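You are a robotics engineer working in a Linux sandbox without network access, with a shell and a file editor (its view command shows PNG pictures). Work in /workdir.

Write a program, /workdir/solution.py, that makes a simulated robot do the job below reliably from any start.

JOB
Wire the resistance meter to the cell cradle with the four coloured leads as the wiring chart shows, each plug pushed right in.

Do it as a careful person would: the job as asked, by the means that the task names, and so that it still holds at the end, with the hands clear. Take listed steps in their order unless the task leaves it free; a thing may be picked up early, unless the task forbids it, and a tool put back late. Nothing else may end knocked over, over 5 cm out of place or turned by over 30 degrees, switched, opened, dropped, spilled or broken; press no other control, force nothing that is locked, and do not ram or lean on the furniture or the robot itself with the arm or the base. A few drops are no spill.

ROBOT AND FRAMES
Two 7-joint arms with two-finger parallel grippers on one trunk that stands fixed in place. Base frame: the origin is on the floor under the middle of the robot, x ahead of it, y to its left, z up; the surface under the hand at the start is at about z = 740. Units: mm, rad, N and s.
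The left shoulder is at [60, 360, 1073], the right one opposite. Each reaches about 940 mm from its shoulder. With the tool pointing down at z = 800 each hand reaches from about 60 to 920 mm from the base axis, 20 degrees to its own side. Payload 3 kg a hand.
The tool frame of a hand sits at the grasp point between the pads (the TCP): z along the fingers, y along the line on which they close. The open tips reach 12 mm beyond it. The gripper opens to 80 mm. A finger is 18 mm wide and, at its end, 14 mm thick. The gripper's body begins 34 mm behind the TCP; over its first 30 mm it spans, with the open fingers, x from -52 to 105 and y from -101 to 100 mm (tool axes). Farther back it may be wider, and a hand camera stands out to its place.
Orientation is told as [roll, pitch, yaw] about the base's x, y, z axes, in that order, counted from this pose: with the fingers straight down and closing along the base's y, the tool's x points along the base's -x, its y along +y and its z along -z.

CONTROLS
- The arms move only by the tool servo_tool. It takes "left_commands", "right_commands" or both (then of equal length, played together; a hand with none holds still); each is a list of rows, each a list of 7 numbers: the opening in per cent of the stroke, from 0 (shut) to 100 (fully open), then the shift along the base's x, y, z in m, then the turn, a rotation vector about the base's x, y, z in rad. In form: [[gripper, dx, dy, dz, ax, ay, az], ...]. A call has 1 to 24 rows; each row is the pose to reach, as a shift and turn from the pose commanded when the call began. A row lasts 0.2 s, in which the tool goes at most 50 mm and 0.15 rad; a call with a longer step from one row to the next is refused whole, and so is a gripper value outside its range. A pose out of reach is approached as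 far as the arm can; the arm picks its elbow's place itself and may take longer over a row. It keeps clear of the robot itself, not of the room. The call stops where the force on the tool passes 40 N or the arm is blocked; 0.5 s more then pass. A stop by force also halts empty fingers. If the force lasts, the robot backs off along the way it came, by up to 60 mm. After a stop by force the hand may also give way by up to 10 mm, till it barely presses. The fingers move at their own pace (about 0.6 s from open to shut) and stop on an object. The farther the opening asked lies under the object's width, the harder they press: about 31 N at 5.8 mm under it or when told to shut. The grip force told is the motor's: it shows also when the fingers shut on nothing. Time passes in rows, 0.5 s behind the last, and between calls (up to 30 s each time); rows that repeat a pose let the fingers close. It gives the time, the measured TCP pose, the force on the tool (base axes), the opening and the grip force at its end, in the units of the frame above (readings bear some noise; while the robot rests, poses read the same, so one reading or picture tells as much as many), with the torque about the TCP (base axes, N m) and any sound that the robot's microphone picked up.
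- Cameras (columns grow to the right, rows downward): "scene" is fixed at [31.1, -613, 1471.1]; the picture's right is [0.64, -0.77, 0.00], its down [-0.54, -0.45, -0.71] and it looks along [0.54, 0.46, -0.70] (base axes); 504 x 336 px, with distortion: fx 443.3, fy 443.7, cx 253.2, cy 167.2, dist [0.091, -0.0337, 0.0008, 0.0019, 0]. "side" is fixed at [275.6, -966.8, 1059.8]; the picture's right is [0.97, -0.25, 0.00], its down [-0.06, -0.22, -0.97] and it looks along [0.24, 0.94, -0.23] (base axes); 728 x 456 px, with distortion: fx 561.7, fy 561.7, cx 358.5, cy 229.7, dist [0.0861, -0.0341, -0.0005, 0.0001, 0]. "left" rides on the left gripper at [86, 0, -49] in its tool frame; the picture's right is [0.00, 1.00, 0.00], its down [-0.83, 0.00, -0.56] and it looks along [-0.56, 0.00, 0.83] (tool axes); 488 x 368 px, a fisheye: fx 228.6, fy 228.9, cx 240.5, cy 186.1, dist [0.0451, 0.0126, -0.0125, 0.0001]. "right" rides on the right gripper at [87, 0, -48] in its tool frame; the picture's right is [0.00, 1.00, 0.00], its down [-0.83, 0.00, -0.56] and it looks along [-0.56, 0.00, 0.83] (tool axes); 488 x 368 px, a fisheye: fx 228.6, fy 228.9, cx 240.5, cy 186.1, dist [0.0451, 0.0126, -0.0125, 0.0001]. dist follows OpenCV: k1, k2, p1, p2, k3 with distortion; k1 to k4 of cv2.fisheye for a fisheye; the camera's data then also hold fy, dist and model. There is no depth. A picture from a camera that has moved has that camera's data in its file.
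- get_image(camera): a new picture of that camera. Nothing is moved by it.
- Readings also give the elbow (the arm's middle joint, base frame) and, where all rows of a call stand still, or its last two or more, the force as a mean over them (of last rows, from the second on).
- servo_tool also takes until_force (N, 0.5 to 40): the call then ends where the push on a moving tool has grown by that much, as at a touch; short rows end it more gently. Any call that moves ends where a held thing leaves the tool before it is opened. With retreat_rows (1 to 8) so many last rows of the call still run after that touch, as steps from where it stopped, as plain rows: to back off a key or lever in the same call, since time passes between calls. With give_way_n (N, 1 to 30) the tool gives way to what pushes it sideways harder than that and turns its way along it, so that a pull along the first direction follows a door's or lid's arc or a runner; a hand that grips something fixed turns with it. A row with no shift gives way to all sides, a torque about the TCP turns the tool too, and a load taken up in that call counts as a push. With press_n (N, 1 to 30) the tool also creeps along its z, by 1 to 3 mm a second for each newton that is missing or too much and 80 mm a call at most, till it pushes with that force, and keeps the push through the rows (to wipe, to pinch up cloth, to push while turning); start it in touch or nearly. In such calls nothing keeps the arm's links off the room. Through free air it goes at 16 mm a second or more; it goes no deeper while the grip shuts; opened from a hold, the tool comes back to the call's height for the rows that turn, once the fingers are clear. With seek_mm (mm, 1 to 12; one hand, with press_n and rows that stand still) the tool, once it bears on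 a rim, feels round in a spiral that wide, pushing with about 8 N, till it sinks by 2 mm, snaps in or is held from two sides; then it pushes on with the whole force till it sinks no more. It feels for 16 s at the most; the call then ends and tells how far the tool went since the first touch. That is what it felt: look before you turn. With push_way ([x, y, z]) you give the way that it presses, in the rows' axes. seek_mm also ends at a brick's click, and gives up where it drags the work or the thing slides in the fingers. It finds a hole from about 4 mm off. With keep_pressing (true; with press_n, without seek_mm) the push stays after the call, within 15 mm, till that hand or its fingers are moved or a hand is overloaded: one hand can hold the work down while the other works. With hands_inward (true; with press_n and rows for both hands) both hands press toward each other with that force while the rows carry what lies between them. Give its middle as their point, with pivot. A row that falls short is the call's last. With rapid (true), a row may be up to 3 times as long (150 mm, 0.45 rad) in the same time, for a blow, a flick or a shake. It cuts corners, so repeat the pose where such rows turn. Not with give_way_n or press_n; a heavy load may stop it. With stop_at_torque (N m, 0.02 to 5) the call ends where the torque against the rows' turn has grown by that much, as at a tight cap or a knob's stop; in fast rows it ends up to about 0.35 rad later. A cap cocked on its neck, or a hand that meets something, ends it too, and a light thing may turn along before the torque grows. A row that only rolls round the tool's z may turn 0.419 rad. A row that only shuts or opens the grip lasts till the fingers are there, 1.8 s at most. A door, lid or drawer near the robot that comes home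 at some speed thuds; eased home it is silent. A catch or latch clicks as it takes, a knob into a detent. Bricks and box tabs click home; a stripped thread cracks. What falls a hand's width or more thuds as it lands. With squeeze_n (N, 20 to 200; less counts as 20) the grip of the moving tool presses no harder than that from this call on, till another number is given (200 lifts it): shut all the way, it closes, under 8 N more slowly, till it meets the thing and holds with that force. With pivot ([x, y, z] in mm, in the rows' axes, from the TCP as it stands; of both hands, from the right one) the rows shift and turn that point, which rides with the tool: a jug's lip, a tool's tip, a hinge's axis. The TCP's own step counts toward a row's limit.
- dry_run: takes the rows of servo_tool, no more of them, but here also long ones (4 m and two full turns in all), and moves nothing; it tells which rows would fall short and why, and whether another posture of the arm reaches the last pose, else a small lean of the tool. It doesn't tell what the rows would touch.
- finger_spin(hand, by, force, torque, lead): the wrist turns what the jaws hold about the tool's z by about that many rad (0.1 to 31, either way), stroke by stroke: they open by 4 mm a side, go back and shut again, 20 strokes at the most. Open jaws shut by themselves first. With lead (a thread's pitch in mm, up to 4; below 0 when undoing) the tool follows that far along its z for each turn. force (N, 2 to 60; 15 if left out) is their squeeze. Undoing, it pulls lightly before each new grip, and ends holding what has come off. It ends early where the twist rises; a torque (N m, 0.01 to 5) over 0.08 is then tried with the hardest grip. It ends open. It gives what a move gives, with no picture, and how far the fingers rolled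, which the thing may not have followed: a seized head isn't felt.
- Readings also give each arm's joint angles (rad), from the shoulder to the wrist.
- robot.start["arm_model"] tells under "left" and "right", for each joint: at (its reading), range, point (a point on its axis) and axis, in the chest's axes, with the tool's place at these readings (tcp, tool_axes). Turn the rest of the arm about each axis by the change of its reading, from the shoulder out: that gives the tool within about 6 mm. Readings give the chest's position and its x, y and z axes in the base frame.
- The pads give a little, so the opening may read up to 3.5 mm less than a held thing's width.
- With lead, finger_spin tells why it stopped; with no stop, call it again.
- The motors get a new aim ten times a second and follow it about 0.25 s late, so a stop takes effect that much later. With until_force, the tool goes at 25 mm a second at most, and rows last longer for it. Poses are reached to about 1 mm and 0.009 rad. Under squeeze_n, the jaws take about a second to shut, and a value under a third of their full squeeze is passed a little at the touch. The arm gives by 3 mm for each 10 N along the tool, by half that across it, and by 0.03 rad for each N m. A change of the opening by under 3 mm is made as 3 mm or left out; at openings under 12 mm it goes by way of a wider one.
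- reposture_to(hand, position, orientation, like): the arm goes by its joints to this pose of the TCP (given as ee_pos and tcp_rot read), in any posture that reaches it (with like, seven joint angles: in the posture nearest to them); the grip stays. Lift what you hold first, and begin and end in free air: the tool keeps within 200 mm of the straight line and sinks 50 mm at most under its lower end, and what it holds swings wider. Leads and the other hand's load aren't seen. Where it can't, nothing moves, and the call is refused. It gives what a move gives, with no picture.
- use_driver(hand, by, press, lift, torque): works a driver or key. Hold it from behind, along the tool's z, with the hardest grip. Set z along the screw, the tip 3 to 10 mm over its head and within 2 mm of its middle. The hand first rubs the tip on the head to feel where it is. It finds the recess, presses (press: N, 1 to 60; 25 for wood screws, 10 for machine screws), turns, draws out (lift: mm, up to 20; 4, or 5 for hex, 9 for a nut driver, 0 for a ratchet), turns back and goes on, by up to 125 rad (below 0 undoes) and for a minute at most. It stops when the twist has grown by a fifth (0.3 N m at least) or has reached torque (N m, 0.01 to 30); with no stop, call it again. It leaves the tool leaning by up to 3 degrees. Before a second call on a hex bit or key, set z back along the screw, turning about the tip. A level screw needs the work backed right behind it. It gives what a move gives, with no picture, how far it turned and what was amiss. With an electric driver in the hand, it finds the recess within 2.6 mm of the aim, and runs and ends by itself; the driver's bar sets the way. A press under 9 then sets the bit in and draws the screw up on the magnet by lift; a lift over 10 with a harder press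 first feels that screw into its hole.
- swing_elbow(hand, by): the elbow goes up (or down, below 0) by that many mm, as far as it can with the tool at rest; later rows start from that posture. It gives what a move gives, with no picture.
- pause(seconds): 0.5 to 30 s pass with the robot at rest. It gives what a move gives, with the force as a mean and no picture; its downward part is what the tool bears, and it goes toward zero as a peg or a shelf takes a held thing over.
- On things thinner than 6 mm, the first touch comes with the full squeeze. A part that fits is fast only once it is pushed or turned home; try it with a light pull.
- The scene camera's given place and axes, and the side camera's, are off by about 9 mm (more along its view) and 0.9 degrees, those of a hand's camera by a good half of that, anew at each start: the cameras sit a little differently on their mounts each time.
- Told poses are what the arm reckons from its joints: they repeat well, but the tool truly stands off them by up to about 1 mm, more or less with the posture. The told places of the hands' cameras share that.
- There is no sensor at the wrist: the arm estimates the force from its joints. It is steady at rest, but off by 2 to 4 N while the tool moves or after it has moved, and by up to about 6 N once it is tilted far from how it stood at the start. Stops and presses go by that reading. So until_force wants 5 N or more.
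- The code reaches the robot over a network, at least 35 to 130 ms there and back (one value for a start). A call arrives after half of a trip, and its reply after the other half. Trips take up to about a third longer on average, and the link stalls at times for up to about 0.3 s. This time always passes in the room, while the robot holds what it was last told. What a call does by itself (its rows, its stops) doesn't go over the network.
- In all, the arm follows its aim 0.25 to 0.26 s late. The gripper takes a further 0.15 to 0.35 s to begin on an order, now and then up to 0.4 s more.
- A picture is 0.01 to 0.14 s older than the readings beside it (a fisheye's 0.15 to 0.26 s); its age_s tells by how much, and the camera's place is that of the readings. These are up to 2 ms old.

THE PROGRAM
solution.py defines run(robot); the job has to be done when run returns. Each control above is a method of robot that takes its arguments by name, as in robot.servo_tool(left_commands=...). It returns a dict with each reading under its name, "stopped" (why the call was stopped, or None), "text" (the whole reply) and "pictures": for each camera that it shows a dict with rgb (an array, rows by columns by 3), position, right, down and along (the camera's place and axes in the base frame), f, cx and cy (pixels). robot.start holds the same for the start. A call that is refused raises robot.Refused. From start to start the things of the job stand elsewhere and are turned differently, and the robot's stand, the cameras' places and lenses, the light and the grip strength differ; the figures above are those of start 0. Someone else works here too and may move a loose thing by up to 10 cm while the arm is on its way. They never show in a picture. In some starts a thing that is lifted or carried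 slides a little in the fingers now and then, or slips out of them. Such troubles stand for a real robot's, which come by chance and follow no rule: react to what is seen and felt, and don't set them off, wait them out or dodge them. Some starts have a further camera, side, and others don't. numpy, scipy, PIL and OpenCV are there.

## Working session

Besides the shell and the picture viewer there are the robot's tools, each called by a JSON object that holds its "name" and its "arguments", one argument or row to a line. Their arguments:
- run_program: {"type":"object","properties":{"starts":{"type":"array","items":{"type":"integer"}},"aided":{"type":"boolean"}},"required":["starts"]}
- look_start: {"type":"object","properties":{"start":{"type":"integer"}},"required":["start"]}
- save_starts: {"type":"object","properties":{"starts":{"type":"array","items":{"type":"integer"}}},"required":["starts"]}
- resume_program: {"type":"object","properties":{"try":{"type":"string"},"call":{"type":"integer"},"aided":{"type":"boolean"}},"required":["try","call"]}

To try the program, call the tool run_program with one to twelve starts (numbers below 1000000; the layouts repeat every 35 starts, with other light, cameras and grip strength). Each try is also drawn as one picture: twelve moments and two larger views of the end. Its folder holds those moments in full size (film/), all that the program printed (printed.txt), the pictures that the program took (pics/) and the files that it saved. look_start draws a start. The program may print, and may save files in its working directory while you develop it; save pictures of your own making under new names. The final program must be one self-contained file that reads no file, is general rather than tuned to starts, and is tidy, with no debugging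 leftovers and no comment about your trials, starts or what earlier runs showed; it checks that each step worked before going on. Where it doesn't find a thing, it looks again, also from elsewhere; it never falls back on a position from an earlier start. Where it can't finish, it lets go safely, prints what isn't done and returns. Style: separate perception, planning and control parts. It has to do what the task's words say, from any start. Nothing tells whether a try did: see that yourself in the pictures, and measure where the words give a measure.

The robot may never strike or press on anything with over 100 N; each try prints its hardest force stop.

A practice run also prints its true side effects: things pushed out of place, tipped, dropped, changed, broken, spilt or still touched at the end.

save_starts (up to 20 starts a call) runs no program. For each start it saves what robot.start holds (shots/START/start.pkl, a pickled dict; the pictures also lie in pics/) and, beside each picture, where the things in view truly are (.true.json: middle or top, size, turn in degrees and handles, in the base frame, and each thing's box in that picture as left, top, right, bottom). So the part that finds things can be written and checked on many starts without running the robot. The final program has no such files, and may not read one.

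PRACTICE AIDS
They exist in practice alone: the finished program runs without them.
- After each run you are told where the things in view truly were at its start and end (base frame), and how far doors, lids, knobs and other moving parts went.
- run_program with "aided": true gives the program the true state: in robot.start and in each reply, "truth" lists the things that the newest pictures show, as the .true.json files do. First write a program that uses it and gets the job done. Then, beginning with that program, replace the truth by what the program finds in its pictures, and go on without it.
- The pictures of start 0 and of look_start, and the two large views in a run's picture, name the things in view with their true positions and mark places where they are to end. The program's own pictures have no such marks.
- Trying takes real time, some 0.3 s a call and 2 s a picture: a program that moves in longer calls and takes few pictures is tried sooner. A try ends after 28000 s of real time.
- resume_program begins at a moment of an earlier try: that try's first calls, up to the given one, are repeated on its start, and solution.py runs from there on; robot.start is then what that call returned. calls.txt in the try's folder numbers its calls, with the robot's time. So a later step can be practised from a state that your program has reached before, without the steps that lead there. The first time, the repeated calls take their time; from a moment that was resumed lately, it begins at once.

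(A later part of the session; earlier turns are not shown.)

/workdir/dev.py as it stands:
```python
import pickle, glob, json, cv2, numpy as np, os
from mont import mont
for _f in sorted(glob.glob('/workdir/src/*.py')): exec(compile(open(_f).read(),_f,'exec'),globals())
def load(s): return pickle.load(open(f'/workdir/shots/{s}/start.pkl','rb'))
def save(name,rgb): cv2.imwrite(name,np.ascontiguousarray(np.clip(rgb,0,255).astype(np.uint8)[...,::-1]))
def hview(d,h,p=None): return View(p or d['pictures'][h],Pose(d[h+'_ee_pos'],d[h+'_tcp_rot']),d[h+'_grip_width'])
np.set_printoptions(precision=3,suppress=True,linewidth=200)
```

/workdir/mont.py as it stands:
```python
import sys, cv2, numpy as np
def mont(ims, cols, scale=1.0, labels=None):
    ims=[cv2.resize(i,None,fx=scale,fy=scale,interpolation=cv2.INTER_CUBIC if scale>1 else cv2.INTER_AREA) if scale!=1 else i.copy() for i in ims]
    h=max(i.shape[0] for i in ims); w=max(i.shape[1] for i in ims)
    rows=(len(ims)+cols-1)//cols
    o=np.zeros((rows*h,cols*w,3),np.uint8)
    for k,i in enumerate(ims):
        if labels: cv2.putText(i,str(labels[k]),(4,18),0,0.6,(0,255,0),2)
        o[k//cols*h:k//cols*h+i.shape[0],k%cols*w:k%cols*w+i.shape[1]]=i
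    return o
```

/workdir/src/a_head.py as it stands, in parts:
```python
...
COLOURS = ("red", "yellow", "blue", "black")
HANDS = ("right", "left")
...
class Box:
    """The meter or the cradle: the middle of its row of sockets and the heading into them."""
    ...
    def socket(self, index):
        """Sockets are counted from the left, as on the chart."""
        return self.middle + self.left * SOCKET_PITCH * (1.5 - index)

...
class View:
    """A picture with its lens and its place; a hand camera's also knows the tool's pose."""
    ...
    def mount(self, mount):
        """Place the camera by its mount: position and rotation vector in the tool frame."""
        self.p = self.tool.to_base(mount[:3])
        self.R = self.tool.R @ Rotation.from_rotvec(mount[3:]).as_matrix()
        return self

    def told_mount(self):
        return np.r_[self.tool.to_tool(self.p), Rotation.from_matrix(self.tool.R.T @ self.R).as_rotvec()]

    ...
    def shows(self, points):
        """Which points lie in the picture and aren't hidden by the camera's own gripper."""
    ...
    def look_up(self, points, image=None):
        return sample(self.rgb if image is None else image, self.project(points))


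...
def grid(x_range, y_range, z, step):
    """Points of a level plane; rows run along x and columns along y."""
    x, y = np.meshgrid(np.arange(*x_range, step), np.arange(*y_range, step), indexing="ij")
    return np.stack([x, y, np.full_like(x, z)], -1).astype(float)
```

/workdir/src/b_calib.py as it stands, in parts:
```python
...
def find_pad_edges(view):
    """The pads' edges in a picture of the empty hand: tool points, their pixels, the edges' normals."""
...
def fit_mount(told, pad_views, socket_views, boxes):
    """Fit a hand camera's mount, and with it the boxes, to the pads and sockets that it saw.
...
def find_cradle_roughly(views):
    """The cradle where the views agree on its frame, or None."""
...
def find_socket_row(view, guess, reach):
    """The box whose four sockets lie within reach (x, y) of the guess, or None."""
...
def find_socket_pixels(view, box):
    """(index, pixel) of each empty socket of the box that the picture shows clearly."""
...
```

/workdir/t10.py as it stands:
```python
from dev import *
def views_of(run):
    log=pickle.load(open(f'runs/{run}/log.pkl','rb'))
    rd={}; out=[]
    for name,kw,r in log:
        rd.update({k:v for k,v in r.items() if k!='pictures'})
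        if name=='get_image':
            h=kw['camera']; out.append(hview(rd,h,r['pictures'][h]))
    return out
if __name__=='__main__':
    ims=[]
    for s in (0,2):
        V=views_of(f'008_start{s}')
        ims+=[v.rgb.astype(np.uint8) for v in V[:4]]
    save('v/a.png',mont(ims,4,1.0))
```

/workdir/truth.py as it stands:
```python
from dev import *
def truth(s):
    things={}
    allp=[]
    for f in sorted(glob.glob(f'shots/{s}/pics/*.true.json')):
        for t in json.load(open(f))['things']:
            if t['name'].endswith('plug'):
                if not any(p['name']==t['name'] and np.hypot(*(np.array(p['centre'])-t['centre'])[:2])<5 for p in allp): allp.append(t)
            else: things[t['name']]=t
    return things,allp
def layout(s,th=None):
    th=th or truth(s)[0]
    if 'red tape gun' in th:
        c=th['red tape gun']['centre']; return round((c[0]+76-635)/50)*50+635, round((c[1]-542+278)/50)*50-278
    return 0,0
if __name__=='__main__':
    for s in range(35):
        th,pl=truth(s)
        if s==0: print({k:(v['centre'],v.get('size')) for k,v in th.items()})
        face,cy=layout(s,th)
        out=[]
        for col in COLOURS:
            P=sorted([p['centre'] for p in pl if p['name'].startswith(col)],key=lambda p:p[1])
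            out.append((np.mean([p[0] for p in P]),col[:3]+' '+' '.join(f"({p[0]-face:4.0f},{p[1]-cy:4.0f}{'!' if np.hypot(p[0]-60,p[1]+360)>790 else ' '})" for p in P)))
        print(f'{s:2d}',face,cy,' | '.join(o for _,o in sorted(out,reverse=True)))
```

{"name": "run_program", "arguments": {
  "starts": [5,9,10,20,23,25,27,29,31,33]
}}

```text
start 5: the program ran to its end; ended at 20 s after 17 calls; force stops 0; side effects: none; picture: runs/009_start5/film.png
truly, at the start (base frame, mm): red lead middle [624.0, -212.0, 745.0]; red plug middle [678.0, 14.0, 746.0], turned 162.0 degrees; red plug middle [602.0, -442.0, 747.0], turned -4.0 degrees; yellow lead middle [504.0, -177.0, 743.0]; yellow plug middle [507.0, 58.0, 746.0], turned -180.0 degrees; yellow plug middle [503.0, -410.0, 746.0], turned 180.0 degrees; blue lead middle [620.0, -170.0, 744.0]; blue plug middle [628.0, 65.0, 746.0], turned -179.0 degrees; blue plug middle [649.0, -390.0, 747.0], turned 40.0 degrees; black lead middle [552.0, -180.0, 743.0]; black plug middle [568.0, 53.0, 746.0], turned -4.0 degrees; black plug middle [540.0, -414.0, 746.0], turned 177.0 degrees; red tape gun middle [659.0, 214.0, 769.0], turned 10.0 degrees; scrap tray middle [580.0, -685.0, 755.0], turned -87.0 degrees
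truly, at the end (base frame, mm): red lead middle [624.0, -212.0, 745.0]; red plug middle [678.0, 14.0, 746.0], turned 162.0 degrees; red plug middle [602.0, -442.0, 747.0], turned -4.0 degrees; yellow lead middle [504.0, -177.0, 743.0]; yellow plug middle [507.0, 58.0, 746.0], turned -180.0 degrees; yellow plug middle [503.0, -410.0, 746.0], turned 180.0 degrees; blue lead middle [620.0, -170.0, 744.0]; blue plug middle [628.0, 65.0, 746.0], turned -179.0 degrees; blue plug middle [649.0, -390.0, 747.0], turned 40.0 degrees; black lead middle [552.0, -180.0, 743.0]; black plug middle [568.0, 53.0, 746.0], turned -4.0 degrees; black plug middle [540.0, -414.0, 746.0], turned 177.0 degrees; wiring chart middle [939.0, -217.0, 919.0], turned -92.0 degrees; brown carton back bottom flap middle [533.0, 445.0, 751.0], turned to 0.0 degrees (shut 90.0, open 0.0); brown carton right bottom flap middle [537.0, 415.0, 744.0], turned to -0.0 degrees (shut 90.0, open 0.0); scrap tray middle [580.0, -685.0, 755.0], turned -87.0 degrees
truly, parts that move: brown carton back bottom flap turns from 90 (shut) to 0 (open) degrees: 0 at the start, 0 to 0 on the way, 0 at the end; brown carton right bottom flap turns from 90 (shut) to 0 (open) degrees: -0 at the start, -0 to -0 on the way, -0 at the end; brown carton back wall turns from 90 (shut) to 0 (open) degrees: 178 at the start, 178 to 178 on the way, 178 at the end; brown carton right wall turns from 90 (shut) to 0 (open) degrees: 2 at the start, 2 to 2 on the way, 2 at the end
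Box(name='cradle', middle=array([ 731., -330.,  774.]), yaw=0.0)
{'cradle': Box(name='cradle', middle=array([ 734., -330.,  774.]), yaw=np.float64(-0.04000000000000009)), 'meter': Box(name='meter', middle=array([735., -72., 774.]), yaw=np.float64(-0.04000000000000009))}
24 [ 1.45301843e+00 -4.57339973e-01 -4.40769897e+00  1.42099626e-03
  6.29443470e-03 -9.83454649e-03] {'cradle': Box(name='cradle', middle=array([ 734.14884758, -327.70087454,  773.82641584]), yaw=np.float64(0.0028847237397998885)), 'meter': Box(name='meter', middle=array([733.40841285, -71.46988223, 774.08699567]), yaw=np.float64(0.0002520330318518066))} [0.23647586 0.16843492]

start 9: the program ran to its end; ended at 20 s after 17 calls; force stops 0; side effects: none; picture: runs/009_start9/film.png
truly, at the start (base frame, mm): red lead middle [652.0, -214.0, 743.0]; red plug middle [640.0, 19.0, 746.0], turned -177.0 degrees; red plug middle [663.0, -448.0, 746.0], turned -177.0 degrees; yellow lead middle [565.0, -214.0, 743.0]; yellow plug middle [560.0, 21.0, 746.0], turned -178.0 degrees; yellow plug middle [571.0, -447.0, 746.0], turned -179.0 degrees; blue lead middle [689.0, -285.0, 743.0]; blue plug middle [690.0, -50.0, 746.0], turned 0.0 degrees; blue plug middle [691.0, -518.0, 746.0], turned -180.0 degrees; black lead middle [604.0, -298.0, 743.0]; black plug middle [598.0, -64.0, 746.0], turned 2.0 degrees; black plug middle [613.0, -532.0, 746.0], turned -178.0 degrees
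truly, at the end (base frame, mm): red lead middle [652.0, -214.0, 743.0]; red plug middle [640.0, 19.0, 746.0], turned -177.0 degrees; red plug middle [663.0, -448.0, 746.0], turned -177.0 degrees; yellow lead middle [565.0, -214.0, 743.0]; yellow plug middle [560.0, 21.0, 746.0], turned -178.0 degrees; yellow plug middle [571.0, -447.0, 746.0], turned -179.0 degrees; blue lead middle [689.0, -285.0, 743.0]; blue plug middle [690.0, -50.0, 746.0], turned 0.0 degrees; blue plug middle [691.0, -518.0, 746.0], turned -180.0 degrees; black lead middle [604.0, -298.0, 743.0]; black plug middle [598.0, -64.0, 746.0], turned 2.0 degrees; black plug middle [613.0, -532.0, 746.0], turned -178.0 degrees; wiring chart middle [993.0, -259.0, 919.0], turned -92.0 degrees; brown carton back bottom flap middle [584.0, 395.0, 751.0], turned to 0.0 degrees (shut 90.0, open 0.0); brown carton right bottom flap middle [588.0, 365.0, 744.0], turned to -0.0 degrees (shut 90.0, open 0.0); scrap tray middle [630.0, -735.0, 755.0], turned -87.0 degrees
truly, parts that move: brown carton back bottom flap turns from 90 (shut) to 0 (open) degrees: 0 at the start, 0 to 0 on the way, 0 at the end; brown carton right bottom flap turns from 90 (shut) to 0 (open) degrees: -0 at the start, -0 to -0 on the way, -0 at the end; brown carton front bottom flap turns from 90 (shut) to 0 (open) degrees: 0 at the start, 0 to 0 on the way, 0 at the end; brown carton left bottom flap turns from 90 (shut) to 0 (open) degrees: 0 at the start, 0 to 0 on the way, 0 at the end
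Box(name='cradle', middle=array([ 785., -378.,  774.]), yaw=0.0)
{'cradle': Box(name='cradle', middle=array([ 785., -381.,  774.]), yaw=np.float64(-0.04000000000000009)), 'meter': Box(name='meter', middle=array([ 785., -125.,  774.]), yaw=np.float64(-0.04000000000000009))}
24 [ 8.15912002e-01 -1.02893269e+00 -8.10111145e+00 -2.03175346e-03
  1.03444663e-02  1.15218662e-03] {'cradle': Box(name='cradle', middle=array([ 784.04836415, -378.35733655,  774.05564572]), yaw=np.float64(0.0029251325933998987)), 'meter': Box(name='meter', middle=array([ 783.9107742 , -122.56910291,  774.14329885]), yaw=np.float64(-0.0017933102676269922))} [0.36992497 0.29198913]

start 10: the program ran to its end; ended at 19 s after 17 calls; force stops 0; side effects: none; picture: runs/009_start10/film.png
truly, at the start (base frame, mm): red lead middle [603.0, -124.0, 743.0]; red plug middle [600.0, 110.0, 746.0], turned -179.0 degrees; red plug middle [607.0, -358.0, 746.0], turned -179.0 degrees; yellow lead middle [489.0, -153.0, 743.0]; yellow plug middle [487.0, 82.0, 746.0], turned -178.0 degrees; yellow plug middle [493.0, -386.0, 746.0], turned -179.0 degrees; blue lead middle [645.0, -205.0, 743.0]; blue plug middle [675.0, 28.0, 746.0], turned -8.0 degrees; blue plug middle [618.0, -436.0, 746.0], turned 173.0 degrees; black lead middle [523.0, -194.0, 743.0]; black plug middle [521.0, 40.0, 746.0], turned 1.0 degrees; black plug middle [530.0, -427.0, 746.0], turned -179.0 degrees; scrap tray middle [580.0, -635.0, 755.0], turned -87.0 degrees
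truly, at the end (base frame, mm): red lead middle [603.0, -124.0, 743.0]; red plug middle [600.0, 110.0, 746.0], turned -179.0 degrees; red plug middle [607.0, -358.0, 746.0], turned -179.0 degrees; yellow lead middle [489.0, -153.0, 743.0]; yellow plug middle [487.0, 82.0, 746.0], turned -178.0 degrees; yellow plug middle [493.0, -386.0, 746.0], turned -179.0 degrees; blue lead middle [645.0, -205.0, 743.0]; blue plug middle [675.0, 28.0, 746.0], turned -8.0 degrees; blue plug middle [618.0, -436.0, 746.0], turned 173.0 degrees; black lead middle [523.0, -194.0, 743.0]; black plug middle [521.0, 40.0, 746.0], turned 1.0 degrees; black plug middle [530.0, -427.0, 746.0], turned -179.0 degrees; wiring chart middle [942.0, -150.0, 919.0], turned -90.0 degrees; brown carton back bottom flap middle [533.0, 495.0, 751.0], turned to 0.0 degrees (shut 90.0, open 0.0); brown carton right bottom flap middle [537.0, 465.0, 744.0], turned to -0.0 degrees (shut 90.0, open 0.0); scrap tray middle [580.0, -635.0, 755.0], turned -87.0 degrees
truly, parts that move: brown carton back bottom flap turns from 90 (shut) to 0 (open) degrees: 0 at the start, 0 to 0 on the way, 0 at the end; brown carton right bottom flap turns from 90 (shut) to 0 (open) degrees: -0 at the start, -0 to -0 on the way, -0 at the end; brown carton right wall turns from 90 (shut) to 0 (open) degrees: 2 at the start, 2 to 2 on the way, 2 at the end; brown carton back wall turns from 90 (shut) to 0 (open) degrees: 178 at the start, 178 to 178 on the way, 178 at the end
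Box(name='cradle', middle=array([ 731., -278.,  774.]), yaw=0.0)
{'cradle': Box(name='cradle', middle=array([ 734., -279.,  774.]), yaw=np.float64(-0.04000000000000009)), 'meter': Box(name='meter', middle=array([733., -23., 774.]), yaw=np.float64(-0.04000000000000009))}
25 [-4.46878400e+00  2.29305438e+00 -2.08347869e-01 -4.04402601e-03
  5.05707131e-03 -7.28653237e-03] {'cradle': Box(name='cradle', middle=array([ 734.31111304, -278.15824678,  773.7675526 ]), yaw=np.float64(0.004637500334165572)), 'meter': Box(name='meter', middle=array([734.26199687, -21.48558918, 773.52054383]), yaw=np.float64(0.0012932206267428142))} [0.64738126 0.35194635]

start 20: the program ran to its end; ended at 21 s after 17 calls; force stops 0; side effects: none; picture: runs/009_start20/film.png
truly, at the start (base frame, mm): red lead middle [664.0, -232.0, 743.0]; red plug middle [657.0, 2.0, 746.0], turned -178.0 degrees; red plug middle [671.0, -466.0, 746.0], turned -178.0 degrees; yellow lead middle [565.0, -170.0, 743.0]; yellow plug middle [561.0, 64.0, 746.0], turned 2.0 degrees; yellow plug middle [576.0, -402.0, 747.0], turned 179.0 degrees; blue lead middle [730.0, -184.0, 743.0]; blue plug middle [746.0, 51.0, 746.0], turned -4.0 degrees; blue plug middle [718.0, -417.0, 746.0], turned 177.0 degrees; black lead middle [580.0, -259.0, 743.0]; black plug middle [595.0, -26.0, 746.0], turned -3.0 degrees; black plug middle [569.0, -493.0, 746.0], turned 178.0 degrees; red tape gun middle [709.0, 214.0, 769.0], turned 10.0 degrees
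truly, at the end (base frame, mm): red lead middle [664.0, -232.0, 743.0]; red plug middle [657.0, 2.0, 746.0], turned -178.0 degrees; red plug middle [671.0, -466.0, 746.0], turned -178.0 degrees; yellow lead middle [565.0, -170.0, 743.0]; yellow plug middle [561.0, 64.0, 746.0], turned 2.0 degrees; yellow plug middle [576.0, -402.0, 747.0], turned 179.0 degrees; blue lead middle [730.0, -184.0, 743.0]; blue plug middle [746.0, 51.0, 746.0], turned -4.0 degrees; blue plug middle [718.0, -417.0, 746.0], turned 177.0 degrees; black lead middle [580.0, -259.0, 743.0]; black plug middle [595.0, -26.0, 746.0], turned -3.0 degrees; black plug middle [569.0, -493.0, 746.0], turned 178.0 degrees; wiring chart middle [992.0, -183.0, 919.0], turned -88.0 degrees; brown carton back bottom flap middle [584.0, 445.0, 751.0], turned to 0.0 degrees (shut 90.0, open 0.0); brown carton right bottom flap middle [588.0, 415.0, 744.0], turned to -0.0 degrees (shut 90.0, open 0.0); scrap tray middle [630.0, -685.0, 755.0], turned -87.0 degrees
truly, parts that move: brown carton back bottom flap turns from 90 (shut) to 0 (open) degrees: 0 at the start, 0 to 0 on the way, 0 at the end; brown carton right bottom flap turns from 90 (shut) to 0 (open) degrees: -0 at the start, -0 to -0 on the way, -0 at the end; brown carton back wall turns from 90 (shut) to 0 (open) degrees: 178 at the start, 178 to 178 on the way, 178 at the end; brown carton right wall turns from 90 (shut) to 0 (open) degrees: 2 at the start, 2 to 2 on the way, 2 at the end
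Box(name='cradle', middle=array([ 781., -330.,  774.]), yaw=0.0)
{'cradle': Box(name='cradle', middle=array([ 784., -330.,  774.]), yaw=np.float64(-0.04000000000000009)), 'meter': Box(name='meter', middle=array([785., -73., 774.]), yaw=np.float64(-0.04000000000000009))}
25 [-0.80380865 -0.16088619  1.17478537  0.00632698  0.00377583 -0.00302534] {'cradle': Box(name='cradle', middle=array([ 784.00242158, -328.74696909,  774.30424262]), yaw=np.float64(0.003316922717925724)), 'meter': Box(name='meter', middle=array([784.49011049, -72.62336403, 773.70452429]), yaw=np.float64(-0.0032659210918436444))} [0.4538332 0.4433012]

start 23: the program ran to its end; ended at 21 s after 17 calls; force stops 0; side effects: none; picture: runs/009_start23/film.png
truly, at the start (base frame, mm): red lead middle [736.0, -251.0, 746.0]; red plug middle [692.0, -25.0, 746.0], turned 20.0 degrees; red plug middle [741.0, -483.0, 746.0], turned 177.0 degrees; yellow lead middle [528.0, -246.0, 743.0]; yellow plug middle [525.0, -11.0, 746.0], turned -178.0 degrees; yellow plug middle [532.0, -479.0, 746.0], turned -179.0 degrees; blue lead middle [739.0, -173.0, 743.0]; blue plug middle [767.0, 59.0, 746.0], turned -6.0 degrees; blue plug middle [714.0, -403.0, 746.0], turned 174.0 degrees; black lead middle [674.0, -200.0, 743.0]; black plug middle [677.0, 34.0, 746.0], turned -1.0 degrees; black plug middle [675.0, -434.0, 746.0], turned 180.0 degrees
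truly, at the end (base frame, mm): red lead middle [736.0, -251.0, 746.0]; red plug middle [692.0, -25.0, 746.0], turned 20.0 degrees; red plug middle [741.0, -483.0, 746.0], turned 177.0 degrees; yellow lead middle [528.0, -246.0, 743.0]; yellow plug middle [525.0, -11.0, 746.0], turned -178.0 degrees; yellow plug middle [532.0, -479.0, 746.0], turned -179.0 degrees; blue lead middle [739.0, -173.0, 743.0]; blue plug middle [767.0, 59.0, 746.0], turned -6.0 degrees; blue plug middle [714.0, -403.0, 746.0], turned 174.0 degrees; black lead middle [674.0, -200.0, 743.0]; black plug middle [677.0, 34.0, 746.0], turned -1.0 degrees; black plug middle [675.0, -434.0, 746.0], turned 180.0 degrees; wiring chart middle [992.0, -200.0, 919.0], turned -90.0 degrees; brown carton back bottom flap middle [583.0, 445.0, 751.0], turned to 0.0 degrees (shut 90.0, open 0.0); brown carton right bottom flap middle [587.0, 415.0, 744.0], turned to -0.0 degrees (shut 90.0, open 0.0); scrap tray middle [630.0, -685.0, 755.0], turned -87.0 degrees
truly, parts that move: brown carton back bottom flap turns from 90 (shut) to 0 (open) degrees: 0 at the start, 0 to 0 on the way, 0 at the end; brown carton right bottom flap turns from 90 (shut) to 0 (open) degrees: -0 at the start, -0 to -0 on the way, -0 at the end; brown carton back wall turns from 90 (shut) to 0 (open) degrees: 178 at the start, 178 to 178 on the way, 178 at the end; brown carton right wall turns from 90 (shut) to 0 (open) degrees: 2 at the start, 2 to 2 on the way, 2 at the end
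Box(name='cradle', middle=array([ 783., -332.,  774.]), yaw=0.0)
{'cradle': Box(name='cradle', middle=array([ 783., -329.,  774.]), yaw=np.float64(-0.04000000000000009)), 'meter': Box(name='meter', middle=array([784., -74., 774.]), yaw=np.float64(-0.04000000000000009))}
24 [-1.74211745e+00 -4.77746490e-01 -1.91679746e+00 -6.76586316e-03
  1.77903421e-03 -3.63911562e-03] {'cradle': Box(name='cradle', middle=array([ 784.39262211, -327.82767854,  774.36163255]), yaw=np.float64(0.005654568623909322)), 'meter': Box(name='meter', middle=array([784.26854325, -72.07002799, 774.31146403]), yaw=np.float64(-0.0034398061250312606))} [0.26513764 0.35322054]

start 25: the program ran to its end; ended at 20 s after 17 calls; force stops 0; side effects: none; picture: runs/009_start25/film.png
truly, at the start (base frame, mm): red lead middle [607.0, -166.0, 743.0]; red plug middle [603.0, 68.0, 746.0], turned -179.0 degrees; red plug middle [611.0, -400.0, 746.0], turned -179.0 degrees; yellow lead middle [495.0, -160.0, 743.0]; yellow plug middle [499.0, 75.0, 746.0], turned -180.0 degrees; yellow plug middle [492.0, -393.0, 746.0], turned 179.0 degrees; blue lead middle [675.0, -153.0, 743.0]; blue plug middle [703.0, 80.0, 746.0], turned -7.0 degrees; blue plug middle [650.0, -384.0, 746.0], turned 174.0 degrees; black lead middle [564.0, -161.0, 743.0]; black plug middle [555.0, 73.0, 746.0], turned 3.0 degrees; black plug middle [578.0, -394.0, 746.0], turned -177.0 degrees; red tape gun middle [659.0, 264.0, 769.0], turned 10.0 degrees; scrap tray middle [580.0, -635.0, 755.0], turned -87.0 degrees
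truly, at the end (base frame, mm): red lead middle [607.0, -166.0, 743.0]; red plug middle [603.0, 68.0, 746.0], turned -179.0 degrees; red plug middle [611.0, -400.0, 746.0], turned -179.0 degrees; yellow lead middle [495.0, -160.0, 743.0]; yellow plug middle [499.0, 75.0, 746.0], turned -180.0 degrees; yellow plug middle [492.0, -393.0, 746.0], turned 179.0 degrees; blue lead middle [675.0, -153.0, 743.0]; blue plug middle [703.0, 80.0, 746.0], turned -7.0 degrees; blue plug middle [650.0, -384.0, 746.0], turned 174.0 degrees; black lead middle [564.0, -161.0, 743.0]; black plug middle [555.0, 73.0, 746.0], turned 3.0 degrees; black plug middle [578.0, -394.0, 746.0], turned -177.0 degrees; wiring chart middle [947.0, -164.0, 919.0], turned -91.0 degrees; brown carton back bottom flap middle [533.0, 495.0, 751.0], turned to 0.0 degrees (shut 90.0, open 0.0); brown carton right bottom flap middle [537.0, 465.0, 744.0], turned to -0.0 degrees (shut 90.0, open 0.0); scrap tray middle [580.0, -635.0, 755.0], turned -87.0 degrees
truly, parts that move: brown carton back bottom flap turns from 90 (shut) to 0 (open) degrees: 0 at the start, 0 to 0 on the way, 0 at the end; brown carton right bottom flap turns from 90 (shut) to 0 (open) degrees: -0 at the start, -0 to -0 on the way, -0 at the end; brown carton right wall turns from 90 (shut) to 0 (open) degrees: 2 at the start, 2 to 2 on the way, 2 at the end; brown carton back wall turns from 90 (shut) to 0 (open) degrees: 178 at the start, 178 to 178 on the way, 178 at the end
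Box(name='cradle', middle=array([ 757., -274.,  774.]), yaw=0.0)
{'cradle': Box(name='cradle', middle=array([ 732., -279.,  774.]), yaw=np.float64(-0.0200000000000001)), 'meter': Box(name='meter', middle=array([733., -24., 774.]), yaw=np.float64(-0.0200000000000001))}
28 [-3.78422715e+00 -9.06404123e-01  6.81711399e+00 -7.15565454e-03
  2.29212234e-04 -6.98261319e-03] {'cradle': Box(name='cradle', middle=array([ 733.69368503, -277.50887003,  774.66239786]), yaw=np.float64(0.002514667547188075)), 'meter': Box(name='meter', middle=array([734.03710139, -21.66666434, 774.20916949]), yaw=np.float64(-0.0005341486902967769))} [0.38988446 0.29121454]

start 27: the program ran to its end; ended at 20 s after 17 calls; force stops 0; side effects: none; picture: runs/009_start27/film.png
truly, at the start (base frame, mm): red lead middle [658.0, -201.0, 743.0]; red plug middle [656.0, 33.0, 746.0], turned -179.0 degrees; red plug middle [660.0, -435.0, 746.0], turned -179.0 degrees; yellow lead middle [592.0, -120.0, 743.0]; yellow plug middle [661.0, 105.0, 746.0], turned -15.0 degrees; yellow plug middle [528.0, -346.0, 746.0], turned -13.0 degrees; blue lead middle [735.0, -121.0, 743.0]; blue plug middle [745.0, 114.0, 746.0], turned -3.0 degrees; blue plug middle [729.0, -354.0, 746.0], turned 178.0 degrees; black lead middle [594.0, -172.0, 744.0]; black plug middle [600.0, 61.0, 746.0], turned -2.0 degrees; black plug middle [593.0, -405.0, 746.0], turned 179.0 degrees; red tape gun middle [709.0, 264.0, 769.0], turned 10.0 degrees
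truly, at the end (base frame, mm): red lead middle [658.0, -201.0, 743.0]; red plug middle [656.0, 33.0, 746.0], turned -179.0 degrees; red plug middle [660.0, -435.0, 746.0], turned -179.0 degrees; yellow lead middle [592.0, -120.0, 743.0]; yellow plug middle [661.0, 105.0, 746.0], turned -15.0 degrees; yellow plug middle [528.0, -346.0, 746.0], turned -13.0 degrees; blue lead middle [735.0, -121.0, 743.0]; blue plug middle [745.0, 114.0, 746.0], turned -3.0 degrees; blue plug middle [729.0, -354.0, 746.0], turned 178.0 degrees; black lead middle [594.0, -172.0, 744.0]; black plug middle [600.0, 61.0, 746.0], turned -2.0 degrees; black plug middle [593.0, -405.0, 746.0], turned 179.0 degrees; wiring chart middle [992.0, -150.0, 919.0], turned -90.0 degrees; brown carton back bottom flap middle [583.0, 495.0, 751.0], turned to 0.0 degrees (shut 90.0, open 0.0); brown carton right bottom flap middle [587.0, 465.0, 744.0], turned to -0.0 degrees (shut 90.0, open 0.0); scrap tray middle [630.0, -635.0, 755.0], turned -87.0 degrees
truly, parts that move: brown carton back bottom flap turns from 90 (shut) to 0 (open) degrees: 0 at the start, 0 to 0 on the way, 0 at the end; brown carton right bottom flap turns from 90 (shut) to 0 (open) degrees: -0 at the start, -0 to -0 on the way, -0 at the end; brown carton right wall turns from 90 (shut) to 0 (open) degrees: 2 at the start, 2 to 2 on the way, 2 at the end; brown carton back wall turns from 90 (shut) to 0 (open) degrees: 178 at the start, 178 to 178 on the way, 178 at the end
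Box(name='cradle', middle=array([ 777., -276.,  774.]), yaw=0.0)
{'cradle': Box(name='cradle', middle=array([ 783., -281.,  774.]), yaw=np.float64(-0.04000000000000009)), 'meter': Box(name='meter', middle=array([788., -24., 774.]), yaw=np.float64(-0.04000000000000009))}
24 [ 1.32903971 -1.10631574 -1.90564823 -0.00768372  0.00751911 -0.01931947] {'cradle': Box(name='cradle', middle=array([ 784.47805401, -279.39528573,  774.7143896 ]), yaw=np.float64(-0.006332669051697556)), 'meter': Box(name='meter', middle=array([785.55908994, -23.77361468, 773.89169423]), yaw=np.float64(-0.010786257511864563))} [0.28148738 1.0823573 ]

start 29: the program ran to its end; ended at 19 s after 17 calls; force stops 0; side effects: none; picture: runs/009_start29/film.png
truly, at the start (base frame, mm): red lead middle [561.0, -119.0, 743.0]; red plug middle [562.0, 115.0, 746.0], turned 180.0 degrees; red plug middle [560.0, -353.0, 746.0], turned 180.0 degrees; yellow lead middle [458.0, -119.0, 743.0]; yellow plug middle [449.0, 115.0, 746.0], turned -177.0 degrees; yellow plug middle [469.0, -352.0, 746.0], turned -177.0 degrees; blue lead middle [630.0, -129.0, 743.0]; blue plug middle [612.0, 106.0, 746.0], turned 4.0 degrees; blue plug middle [652.0, -361.0, 746.0], turned -175.0 degrees; black lead middle [500.0, -210.0, 743.0]; black plug middle [521.0, 23.0, 746.0], turned -5.0 degrees; black plug middle [483.0, -444.0, 746.0], turned 175.0 degrees; red tape gun middle [609.0, 264.0, 769.0], turned 10.0 degrees; scrap tray middle [530.0, -635.0, 755.0], turned -87.0 degrees
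truly, at the end (base frame, mm): red lead middle [561.0, -119.0, 743.0]; red plug middle [562.0, 115.0, 746.0], turned 180.0 degrees; red plug middle [560.0, -353.0, 746.0], turned 180.0 degrees; yellow lead middle [458.0, -119.0, 743.0]; yellow plug middle [449.0, 115.0, 746.0], turned -177.0 degrees; yellow plug middle [469.0, -352.0, 746.0], turned -177.0 degrees; blue lead middle [630.0, -129.0, 743.0]; blue plug middle [612.0, 106.0, 746.0], turned 4.0 degrees; blue plug middle [652.0, -361.0, 746.0], turned -175.0 degrees; black lead middle [500.0, -210.0, 743.0]; black plug middle [521.0, 23.0, 746.0], turned -5.0 degrees; black plug middle [483.0, -444.0, 746.0], turned 175.0 degrees; wiring chart middle [892.0, -150.0, 919.0], turned -90.0 degrees; brown carton back bottom flap middle [483.0, 495.0, 751.0], turned to 0.0 degrees (shut 90.0, open 0.0); brown carton right bottom flap middle [487.0, 465.0, 744.0], turned to -0.0 degrees (shut 90.0, open 0.0); brown carton right wall middle [570.0, 465.0, 744.0], turned to 2.0 degrees (shut 90.0, open 0.0)
truly, parts that move: brown carton back bottom flap turns from 90 (shut) to 0 (open) degrees: 0 at the start, 0 to 0 on the way, 0 at the end; brown carton right bottom flap turns from 90 (shut) to 0 (open) degrees: -0 at the start, -0 to -0 on the way, -0 at the end; brown carton right wall turns from 90 (shut) to 0 (open) degrees: 2 at the start, 2 to 2 on the way, 2 at the end; brown carton back wall turns from 90 (shut) to 0 (open) degrees: 178 at the start, 178 to 178 on the way, 178 at the end
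Box(name='cradle', middle=array([ 677., -280.,  774.]), yaw=0.0)
{'cradle': Box(name='cradle', middle=array([ 681., -278.,  774.]), yaw=np.float64(-0.04000000000000009)), 'meter': Box(name='meter', middle=array([682., -24., 774.]), yaw=np.float64(-0.04000000000000009))}
26 [ 3.22492098e+00  6.85341950e+00  1.00212957e+00 -6.22484900e-03
  5.93748160e-03  6.26268912e-04] {'cradle': Box(name='cradle', middle=array([ 683.64599419, -277.09784437,  774.13369456]), yaw=np.float64(0.004903866172162309)), 'meter': Box(name='meter', middle=array([683.09022944, -21.33682646, 773.77810027]), yaw=np.float64(0.0008766720610814954))} [0.31944964 0.38925055]

start 31: the program ran to its end; ended at 21 s after 17 calls; force stops 0; side effects: none; picture: runs/009_start31/film.png
truly, at the start (base frame, mm): red lead middle [703.0, -165.0, 744.0]; red plug middle [760.0, 56.0, 746.0], turned -5.0 degrees; red plug middle [655.0, -393.0, 746.0], turned 166.0 degrees; yellow lead middle [585.0, -203.0, 746.0]; yellow plug middle [587.0, 19.0, 746.0], turned -164.0 degrees; yellow plug middle [553.0, -427.0, 746.0], turned 0.0 degrees; blue lead middle [705.0, -130.0, 743.0]; blue plug middle [692.0, 100.0, 746.0], turned -3.0 degrees; blue plug middle [719.0, -359.0, 746.0], turned -179.0 degrees; black lead middle [586.0, -112.0, 744.0]; black plug middle [531.0, 116.0, 746.0], turned -172.0 degrees; black plug middle [608.0, -341.0, 746.0], turned -5.0 degrees; red tape gun middle [709.0, 264.0, 769.0], turned 10.0 degrees; scrap tray middle [630.0, -635.0, 755.0], turned -87.0 degrees; brown carton right bottom flap middle [588.0, 465.0, 744.0], turned to -0.0 degrees (shut 90.0, open 0.0)
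truly, at the end (base frame, mm): red lead middle [703.0, -165.0, 744.0]; red plug middle [760.0, 56.0, 746.0], turned -5.0 degrees; red plug middle [655.0, -393.0, 746.0], turned 166.0 degrees; yellow lead middle [585.0, -203.0, 746.0]; yellow plug middle [587.0, 19.0, 746.0], turned -164.0 degrees; yellow plug middle [553.0, -427.0, 746.0], turned 0.0 degrees; blue lead middle [705.0, -130.0, 743.0]; blue plug middle [692.0, 100.0, 746.0], turned -3.0 degrees; blue plug middle [719.0, -359.0, 746.0], turned -179.0 degrees; black lead middle [586.0, -112.0, 744.0]; black plug middle [531.0, 116.0, 746.0], turned -172.0 degrees; black plug middle [608.0, -341.0, 746.0], turned -5.0 degrees; wiring chart middle [991.0, -150.0, 919.0], turned -90.0 degrees; brown carton back bottom flap middle [584.0, 495.0, 751.0], turned to 0.0 degrees (shut 90.0, open 0.0); brown carton right bottom flap middle [588.0, 465.0, 744.0], turned to -0.0 degrees (shut 90.0, open 0.0); scrap tray middle [630.0, -635.0, 755.0], turned -87.0 degrees
truly, parts that move: brown carton right bottom flap turns from 90 (shut) to 0 (open) degrees: -0 at the start, -0 to -0 on the way, -0 at the end; brown carton back bottom flap turns from 90 (shut) to 0 (open) degrees: 0 at the start, 0 to 0 on the way, 0 at the end; brown carton right wall turns from 90 (shut) to 0 (open) degrees: 2 at the start, 2 to 2 on the way, 2 at the end
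Box(name='cradle', middle=array([ 777., -278.,  774.]), yaw=0.0)
{'cradle': Box(name='cradle', middle=array([ 787., -279.,  774.]), yaw=np.float64(-0.04000000000000009)), 'meter': Box(name='meter', middle=array([785., -22., 774.]), yaw=np.float64(-0.04000000000000009))}
26 [-8.57257658e+00  2.13594253e+00  3.78540208e+00 -1.86051191e-03
 -2.34420093e-03  4.49213228e-04] {'cradle': Box(name='cradle', middle=array([ 785.03717252, -277.61623334,  774.62011072]), yaw=np.float64(0.0027637500017288538)), 'meter': Box(name='meter', middle=array([784.46891306, -21.604682  , 774.7083891 ]), yaw=np.float64(-6.528496592004482e-05))} [0.63917398 0.19288821]

start 33: the program ran to its end; ended at 19 s after 17 calls; force stops 0; side effects: none; picture: runs/009_start33/film.png
truly, at the start (base frame, mm): red lead middle [618.0, -214.0, 743.0]; red plug middle [568.0, 14.0, 746.0], turned -168.0 degrees; red plug middle [667.0, -443.0, 746.0], turned -167.0 degrees; yellow lead middle [457.0, -110.0, 743.0]; yellow plug middle [469.0, 124.0, 746.0], turned 178.0 degrees; yellow plug middle [447.0, -343.0, 746.0], turned 177.0 degrees; blue lead middle [669.0, -113.0, 743.0]; blue plug middle [682.0, 122.0, 746.0], turned -3.0 degrees; blue plug middle [659.0, -345.0, 746.0], turned 177.0 degrees; black lead middle [487.0, -189.0, 743.0]; black plug middle [527.0, 42.0, 746.0], turned -9.0 degrees; black plug middle [451.0, -420.0, 746.0], turned 171.0 degrees; scrap tray middle [530.0, -635.0, 755.0], turned -87.0 degrees; red tape gun middle [609.0, 264.0, 769.0], turned 10.0 degrees
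truly, at the end (base frame, mm): red lead middle [618.0, -214.0, 743.0]; red plug middle [568.0, 14.0, 746.0], turned -168.0 degrees; red plug middle [667.0, -443.0, 746.0], turned -167.0 degrees; yellow lead middle [457.0, -110.0, 743.0]; yellow plug middle [469.0, 124.0, 746.0], turned 178.0 degrees; yellow plug middle [447.0, -343.0, 746.0], turned 177.0 degrees; blue lead middle [669.0, -113.0, 743.0]; blue plug middle [682.0, 122.0, 746.0], turned -3.0 degrees; blue plug middle [659.0, -345.0, 746.0], turned 177.0 degrees; black lead middle [487.0, -189.0, 743.0]; black plug middle [527.0, 42.0, 746.0], turned -9.0 degrees; black plug middle [451.0, -420.0, 746.0], turned 171.0 degrees; wiring chart middle [892.0, -150.0, 919.0], turned -90.0 degrees; brown carton back bottom flap middle [483.0, 495.0, 751.0], turned to 0.0 degrees (shut 90.0, open 0.0); brown carton right bottom flap middle [487.0, 465.0, 744.0], turned to -0.0 degrees (shut 90.0, open 0.0); brown carton right wall middle [570.0, 465.0, 744.0], turned to 2.0 degrees (shut 90.0, open 0.0)
truly, parts that move: brown carton back bottom flap turns from 90 (shut) to 0 (open) degrees: 0 at the start, 0 to 0 on the way, 0 at the end; brown carton right bottom flap turns from 90 (shut) to 0 (open) degrees: -0 at the start, -0 to -0 on the way, -0 at the end; brown carton right wall turns from 90 (shut) to 0 (open) degrees: 2 at the start, 2 to 2 on the way, 2 at the end; brown carton back wall turns from 90 (shut) to 0 (open) degrees: 178 at the start, 178 to 178 on the way, 178 at the end
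Box(name='cradle', middle=array([ 679., -278.,  774.]), yaw=0.0)
{'cradle': Box(name='cradle', middle=array([ 682., -278.,  774.]), yaw=np.float64(-0.04000000000000009)), 'meter': Box(name='meter', middle=array([682., -24., 774.]), yaw=np.float64(-0.04000000000000009))}
25 [ 3.41933285e+00  1.97906192e+00 -7.33289380e-02  6.70318820e-03
 -2.31161162e-03 -4.89463776e-03] {'cradle': Box(name='cradle', middle=array([ 683.48595023, -278.7781713 ,  773.72391845]), yaw=np.float64(0.0071593663672470335)), 'meter': Box(name='meter', middle=array([683.58535973, -22.70209151, 773.0537387 ]), yaw=np.float64(-0.002730760979816843))} [0.45200771 0.31457777]
```

```bash
cd /workdir && cat > surv.py <<'E'
from dev import *
from t10 import views_of
from truth import truth
RUNS={s:f'008_start{s}' for s in (0,2,16,18)}; RUNS.update({s:f'009_start{s}' for s in (5,9,10,20,23,25,27,29,31,33)})
def calibrated(s):
    f=f'v/cal{s}.pkl'
    V=views_of(RUNS[s])[:8]
    if not os.path.exists(f):
        d=load(s); told=hview(d,'right').told_mount()
        v=hview(d,'right'); m,_=fit_mount(told,[(v,find_pad_edges(v))],[],{})
        c=find_cradle_roughly([v.mount(m),hview(d,'left')]+[View(p) for n,p in d['pictures'].items() if n not in HANDS])
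        for v in V: v.mount(m)
        B={'cradle':find_socket_row(V[3],c,(60,50)),'meter':find_socket_row(V[3],Box('meter',c.middle+[0,257,0],0),(60,60))}
        pads=[(v,find_pad_edges(v)) for v in V[3:]]
        for it in range(2):
            obs=[(v,n,i,uv) for v in V[3:] for n,b in B.items() for i,uv in find_socket_pixels(v,b) if np.linalg.norm(v.p-b.socket(i))<280]
            m,B=fit_mount(told,pads,obs,B)
            for v in V: v.mount(m)
        pickle.dump((m,{n:(b.middle,b.yaw) for n,b in B.items()}),open(f,'wb'))
    m,B=pickle.load(open(f,'rb'))
    return [v.mount(m) for v in V],{n:Box(n,*b) for n,b in B.items()}
if __name__=='__main__':
    ims=[]
    for s in RUNS:
        V,B=calibrated(s); x,y,_=B['cradle'].middle
        P=grid((x-330,x+40),(y-260,y+520),745,1.0)
        a,b=[v.look_up(P)*v.shows(P)[...,None] for v in V[:2]]
        w=(P[...,1]<y+120)[...,None]
        ims.append(np.where(w,a,b)[::-1,::-1].astype(np.uint8))
    save('v/a.png',mont(ims,3,0.85,list(RUNS)))
E
time python surv.py
```

```text
real	0m34.390s
user	0m32.483s
sys	0m0.997s
```

View /workdir/v/a.png

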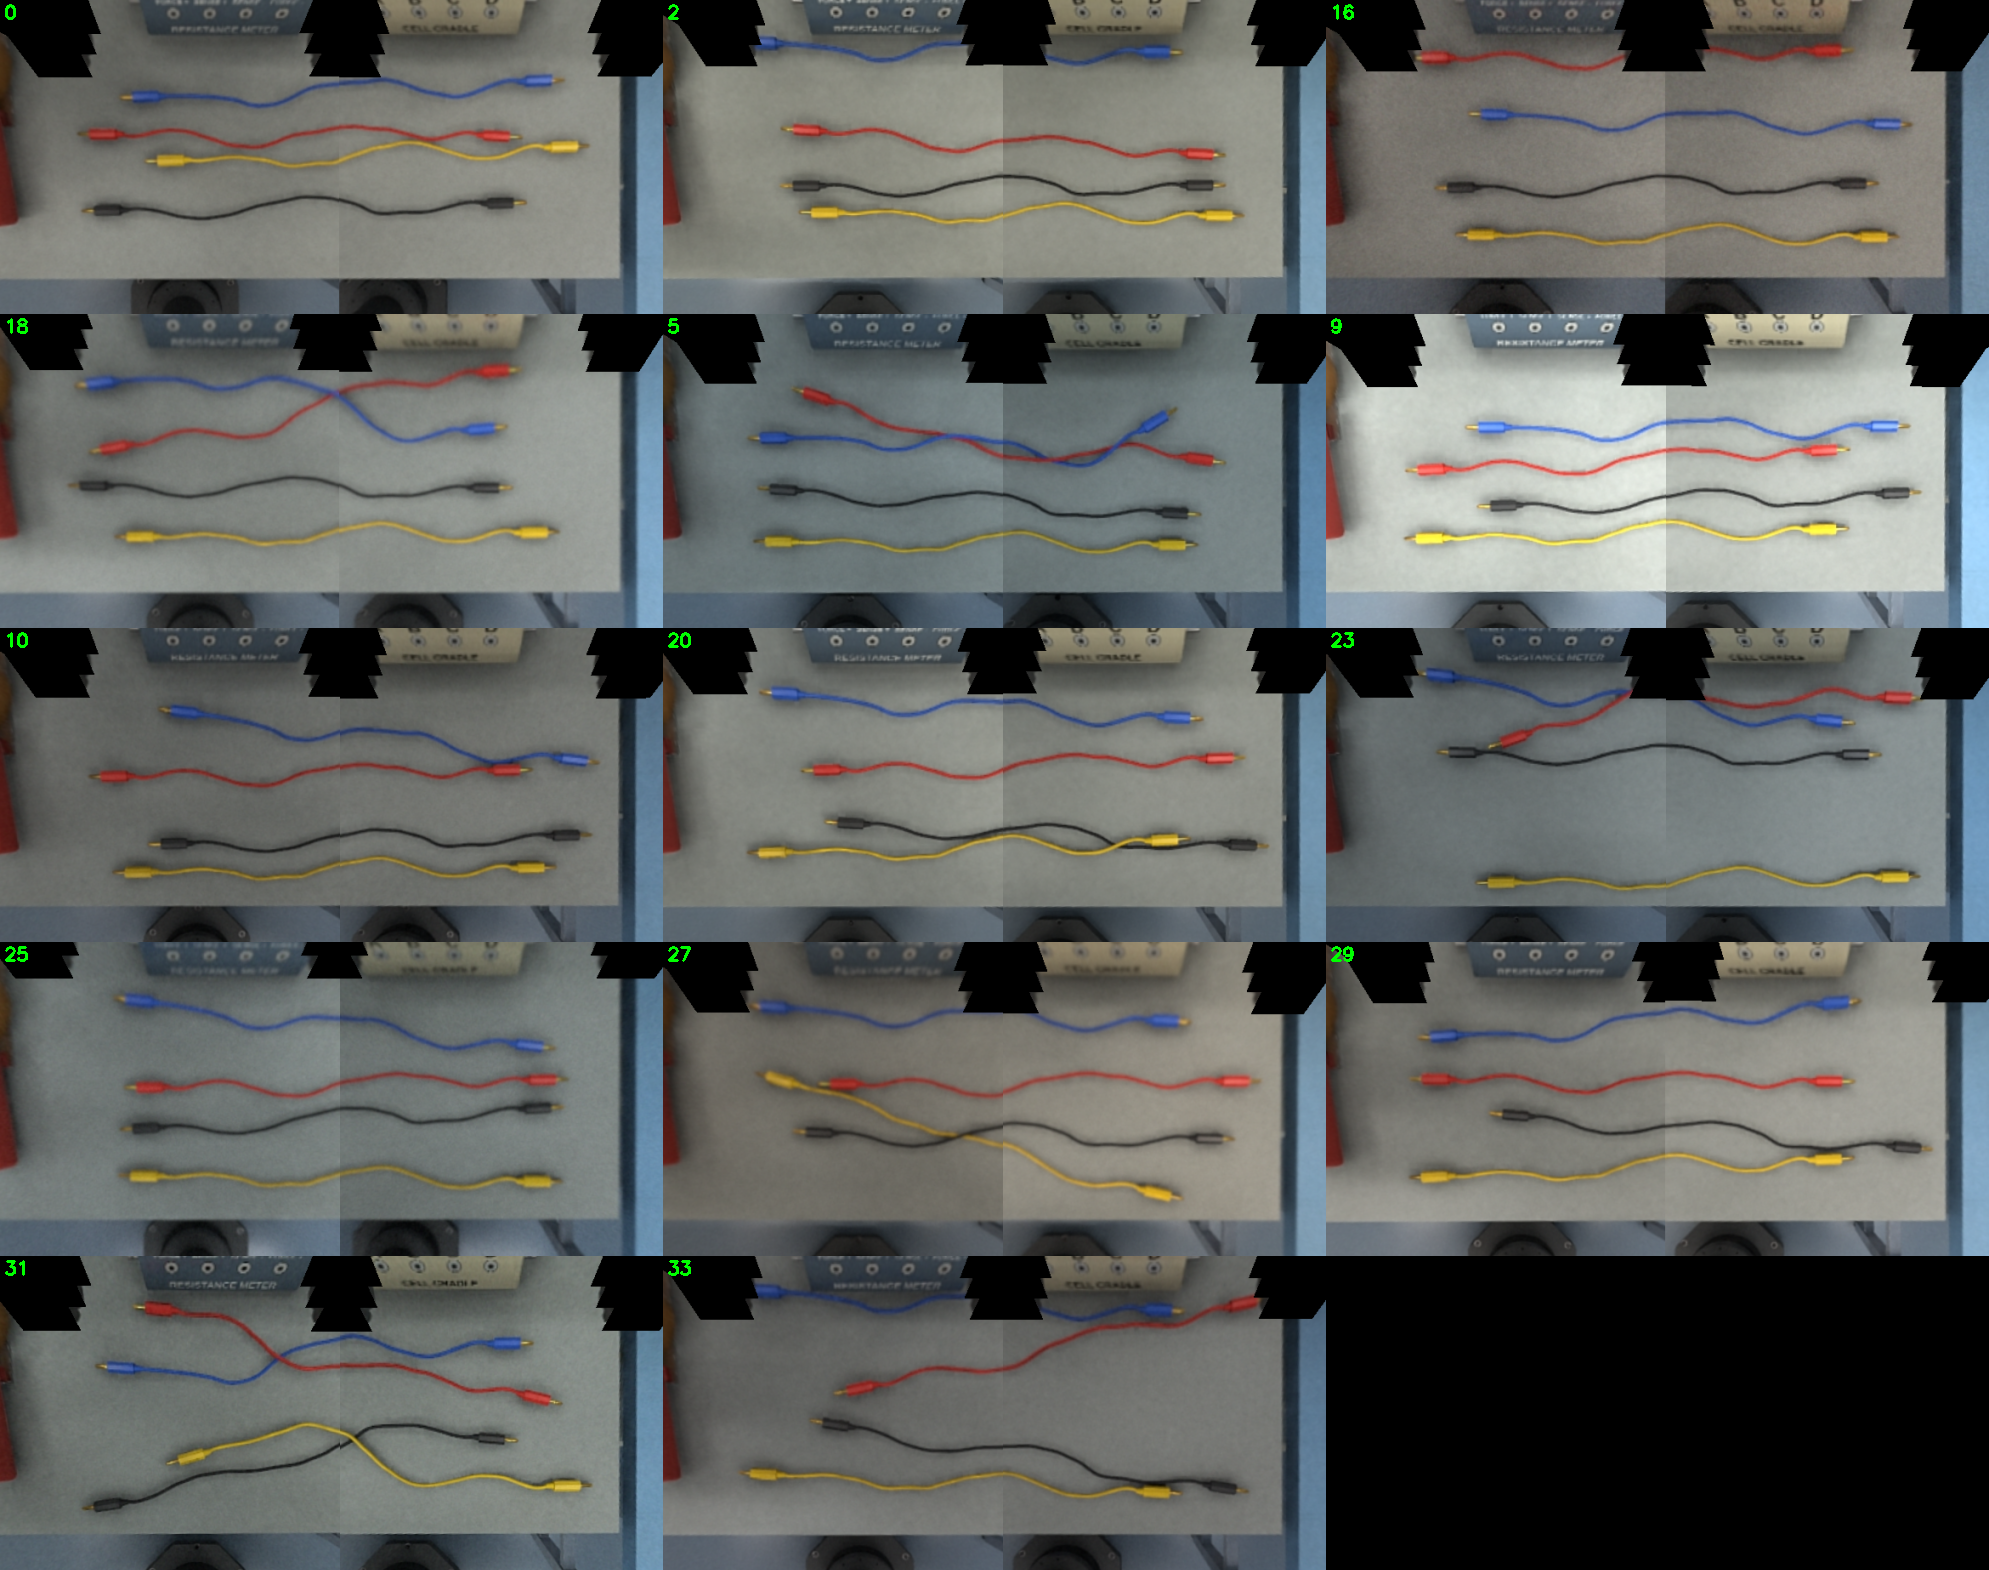

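```bash
cd /workdir && cat > t11.py <<'E'
from surv import *
R={c:[] for c in COLOURS+('pin',)}; crops=[]
for s in RUNS:
    V,B=calibrated(s); th,pl=truth(s); x,y,_=B['cradle'].middle
    for p in pl:
        c=np.array(p['centre'],float); v=V[0] if c[1]<y+120 else V[1]
        P=grid((c[0]-40,c[0]+40),(c[1]-40,c[1]+40),746.5,1.0)
        if not v.shows(P[30:50,10:70]).all(): continue
        im=v.look_up(P); bench=np.median(im.reshape(-1,3),0)
        sgn=1 if c[1]>y+120 else -1
        body=im[37:44,40-sgn*4-8:40-sgn*4+9].reshape(-1,3)/bench
        R[p['name'].split()[0]].append(np.r_[np.median(body,0),np.percentile(body.mean(1),[10,90])])
        if s in (0,5,9,27,33): crops.append(cv2.resize(im[20:60].astype(np.uint8),None,fx=3,fy=3,interpolation=cv2.INTER_CUBIC))
for c in COLOURS:
    a=np.array(R[c]); print(c,len(a),'\n',np.percentile(a,[0,10,50,90,100],axis=0))
save('v/a.png',mont(crops,8))
E
python t11.py
```

```text
red 25 
 [[1.284 0.386 0.349 0.615 0.743]
 [1.4   0.459 0.428 0.647 0.83 ]
 [1.514 0.531 0.511 0.698 0.897]
 [1.598 0.626 0.603 0.782 0.968]
 [1.634 0.717 0.704 0.795 1.061]]
yellow 28 
 [[1.262 1.154 0.279 0.712 0.967]
 [1.436 1.192 0.29  0.871 1.063]
 [1.514 1.221 0.32  0.928 1.132]
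 [1.642 1.369 0.521 0.976 1.254]
 [1.767 1.456 0.575 1.023 1.325]]
blue 24 
 [[0.444 0.688 1.268 0.697 0.874]
 [0.482 0.729 1.337 0.755 0.922]
 [0.585 0.828 1.472 0.819 1.033]
 [0.699 0.891 1.588 0.88  1.107]
 [0.738 0.925 1.712 0.92  1.128]]
black 28 
 [[0.35  0.339 0.355 0.278 0.451]
 [0.385 0.376 0.386 0.311 0.48 ]
 [0.461 0.454 0.468 0.351 0.542]
 [0.573 0.565 0.598 0.402 0.636]
 [0.718 0.697 0.71  0.458 0.776]]
```

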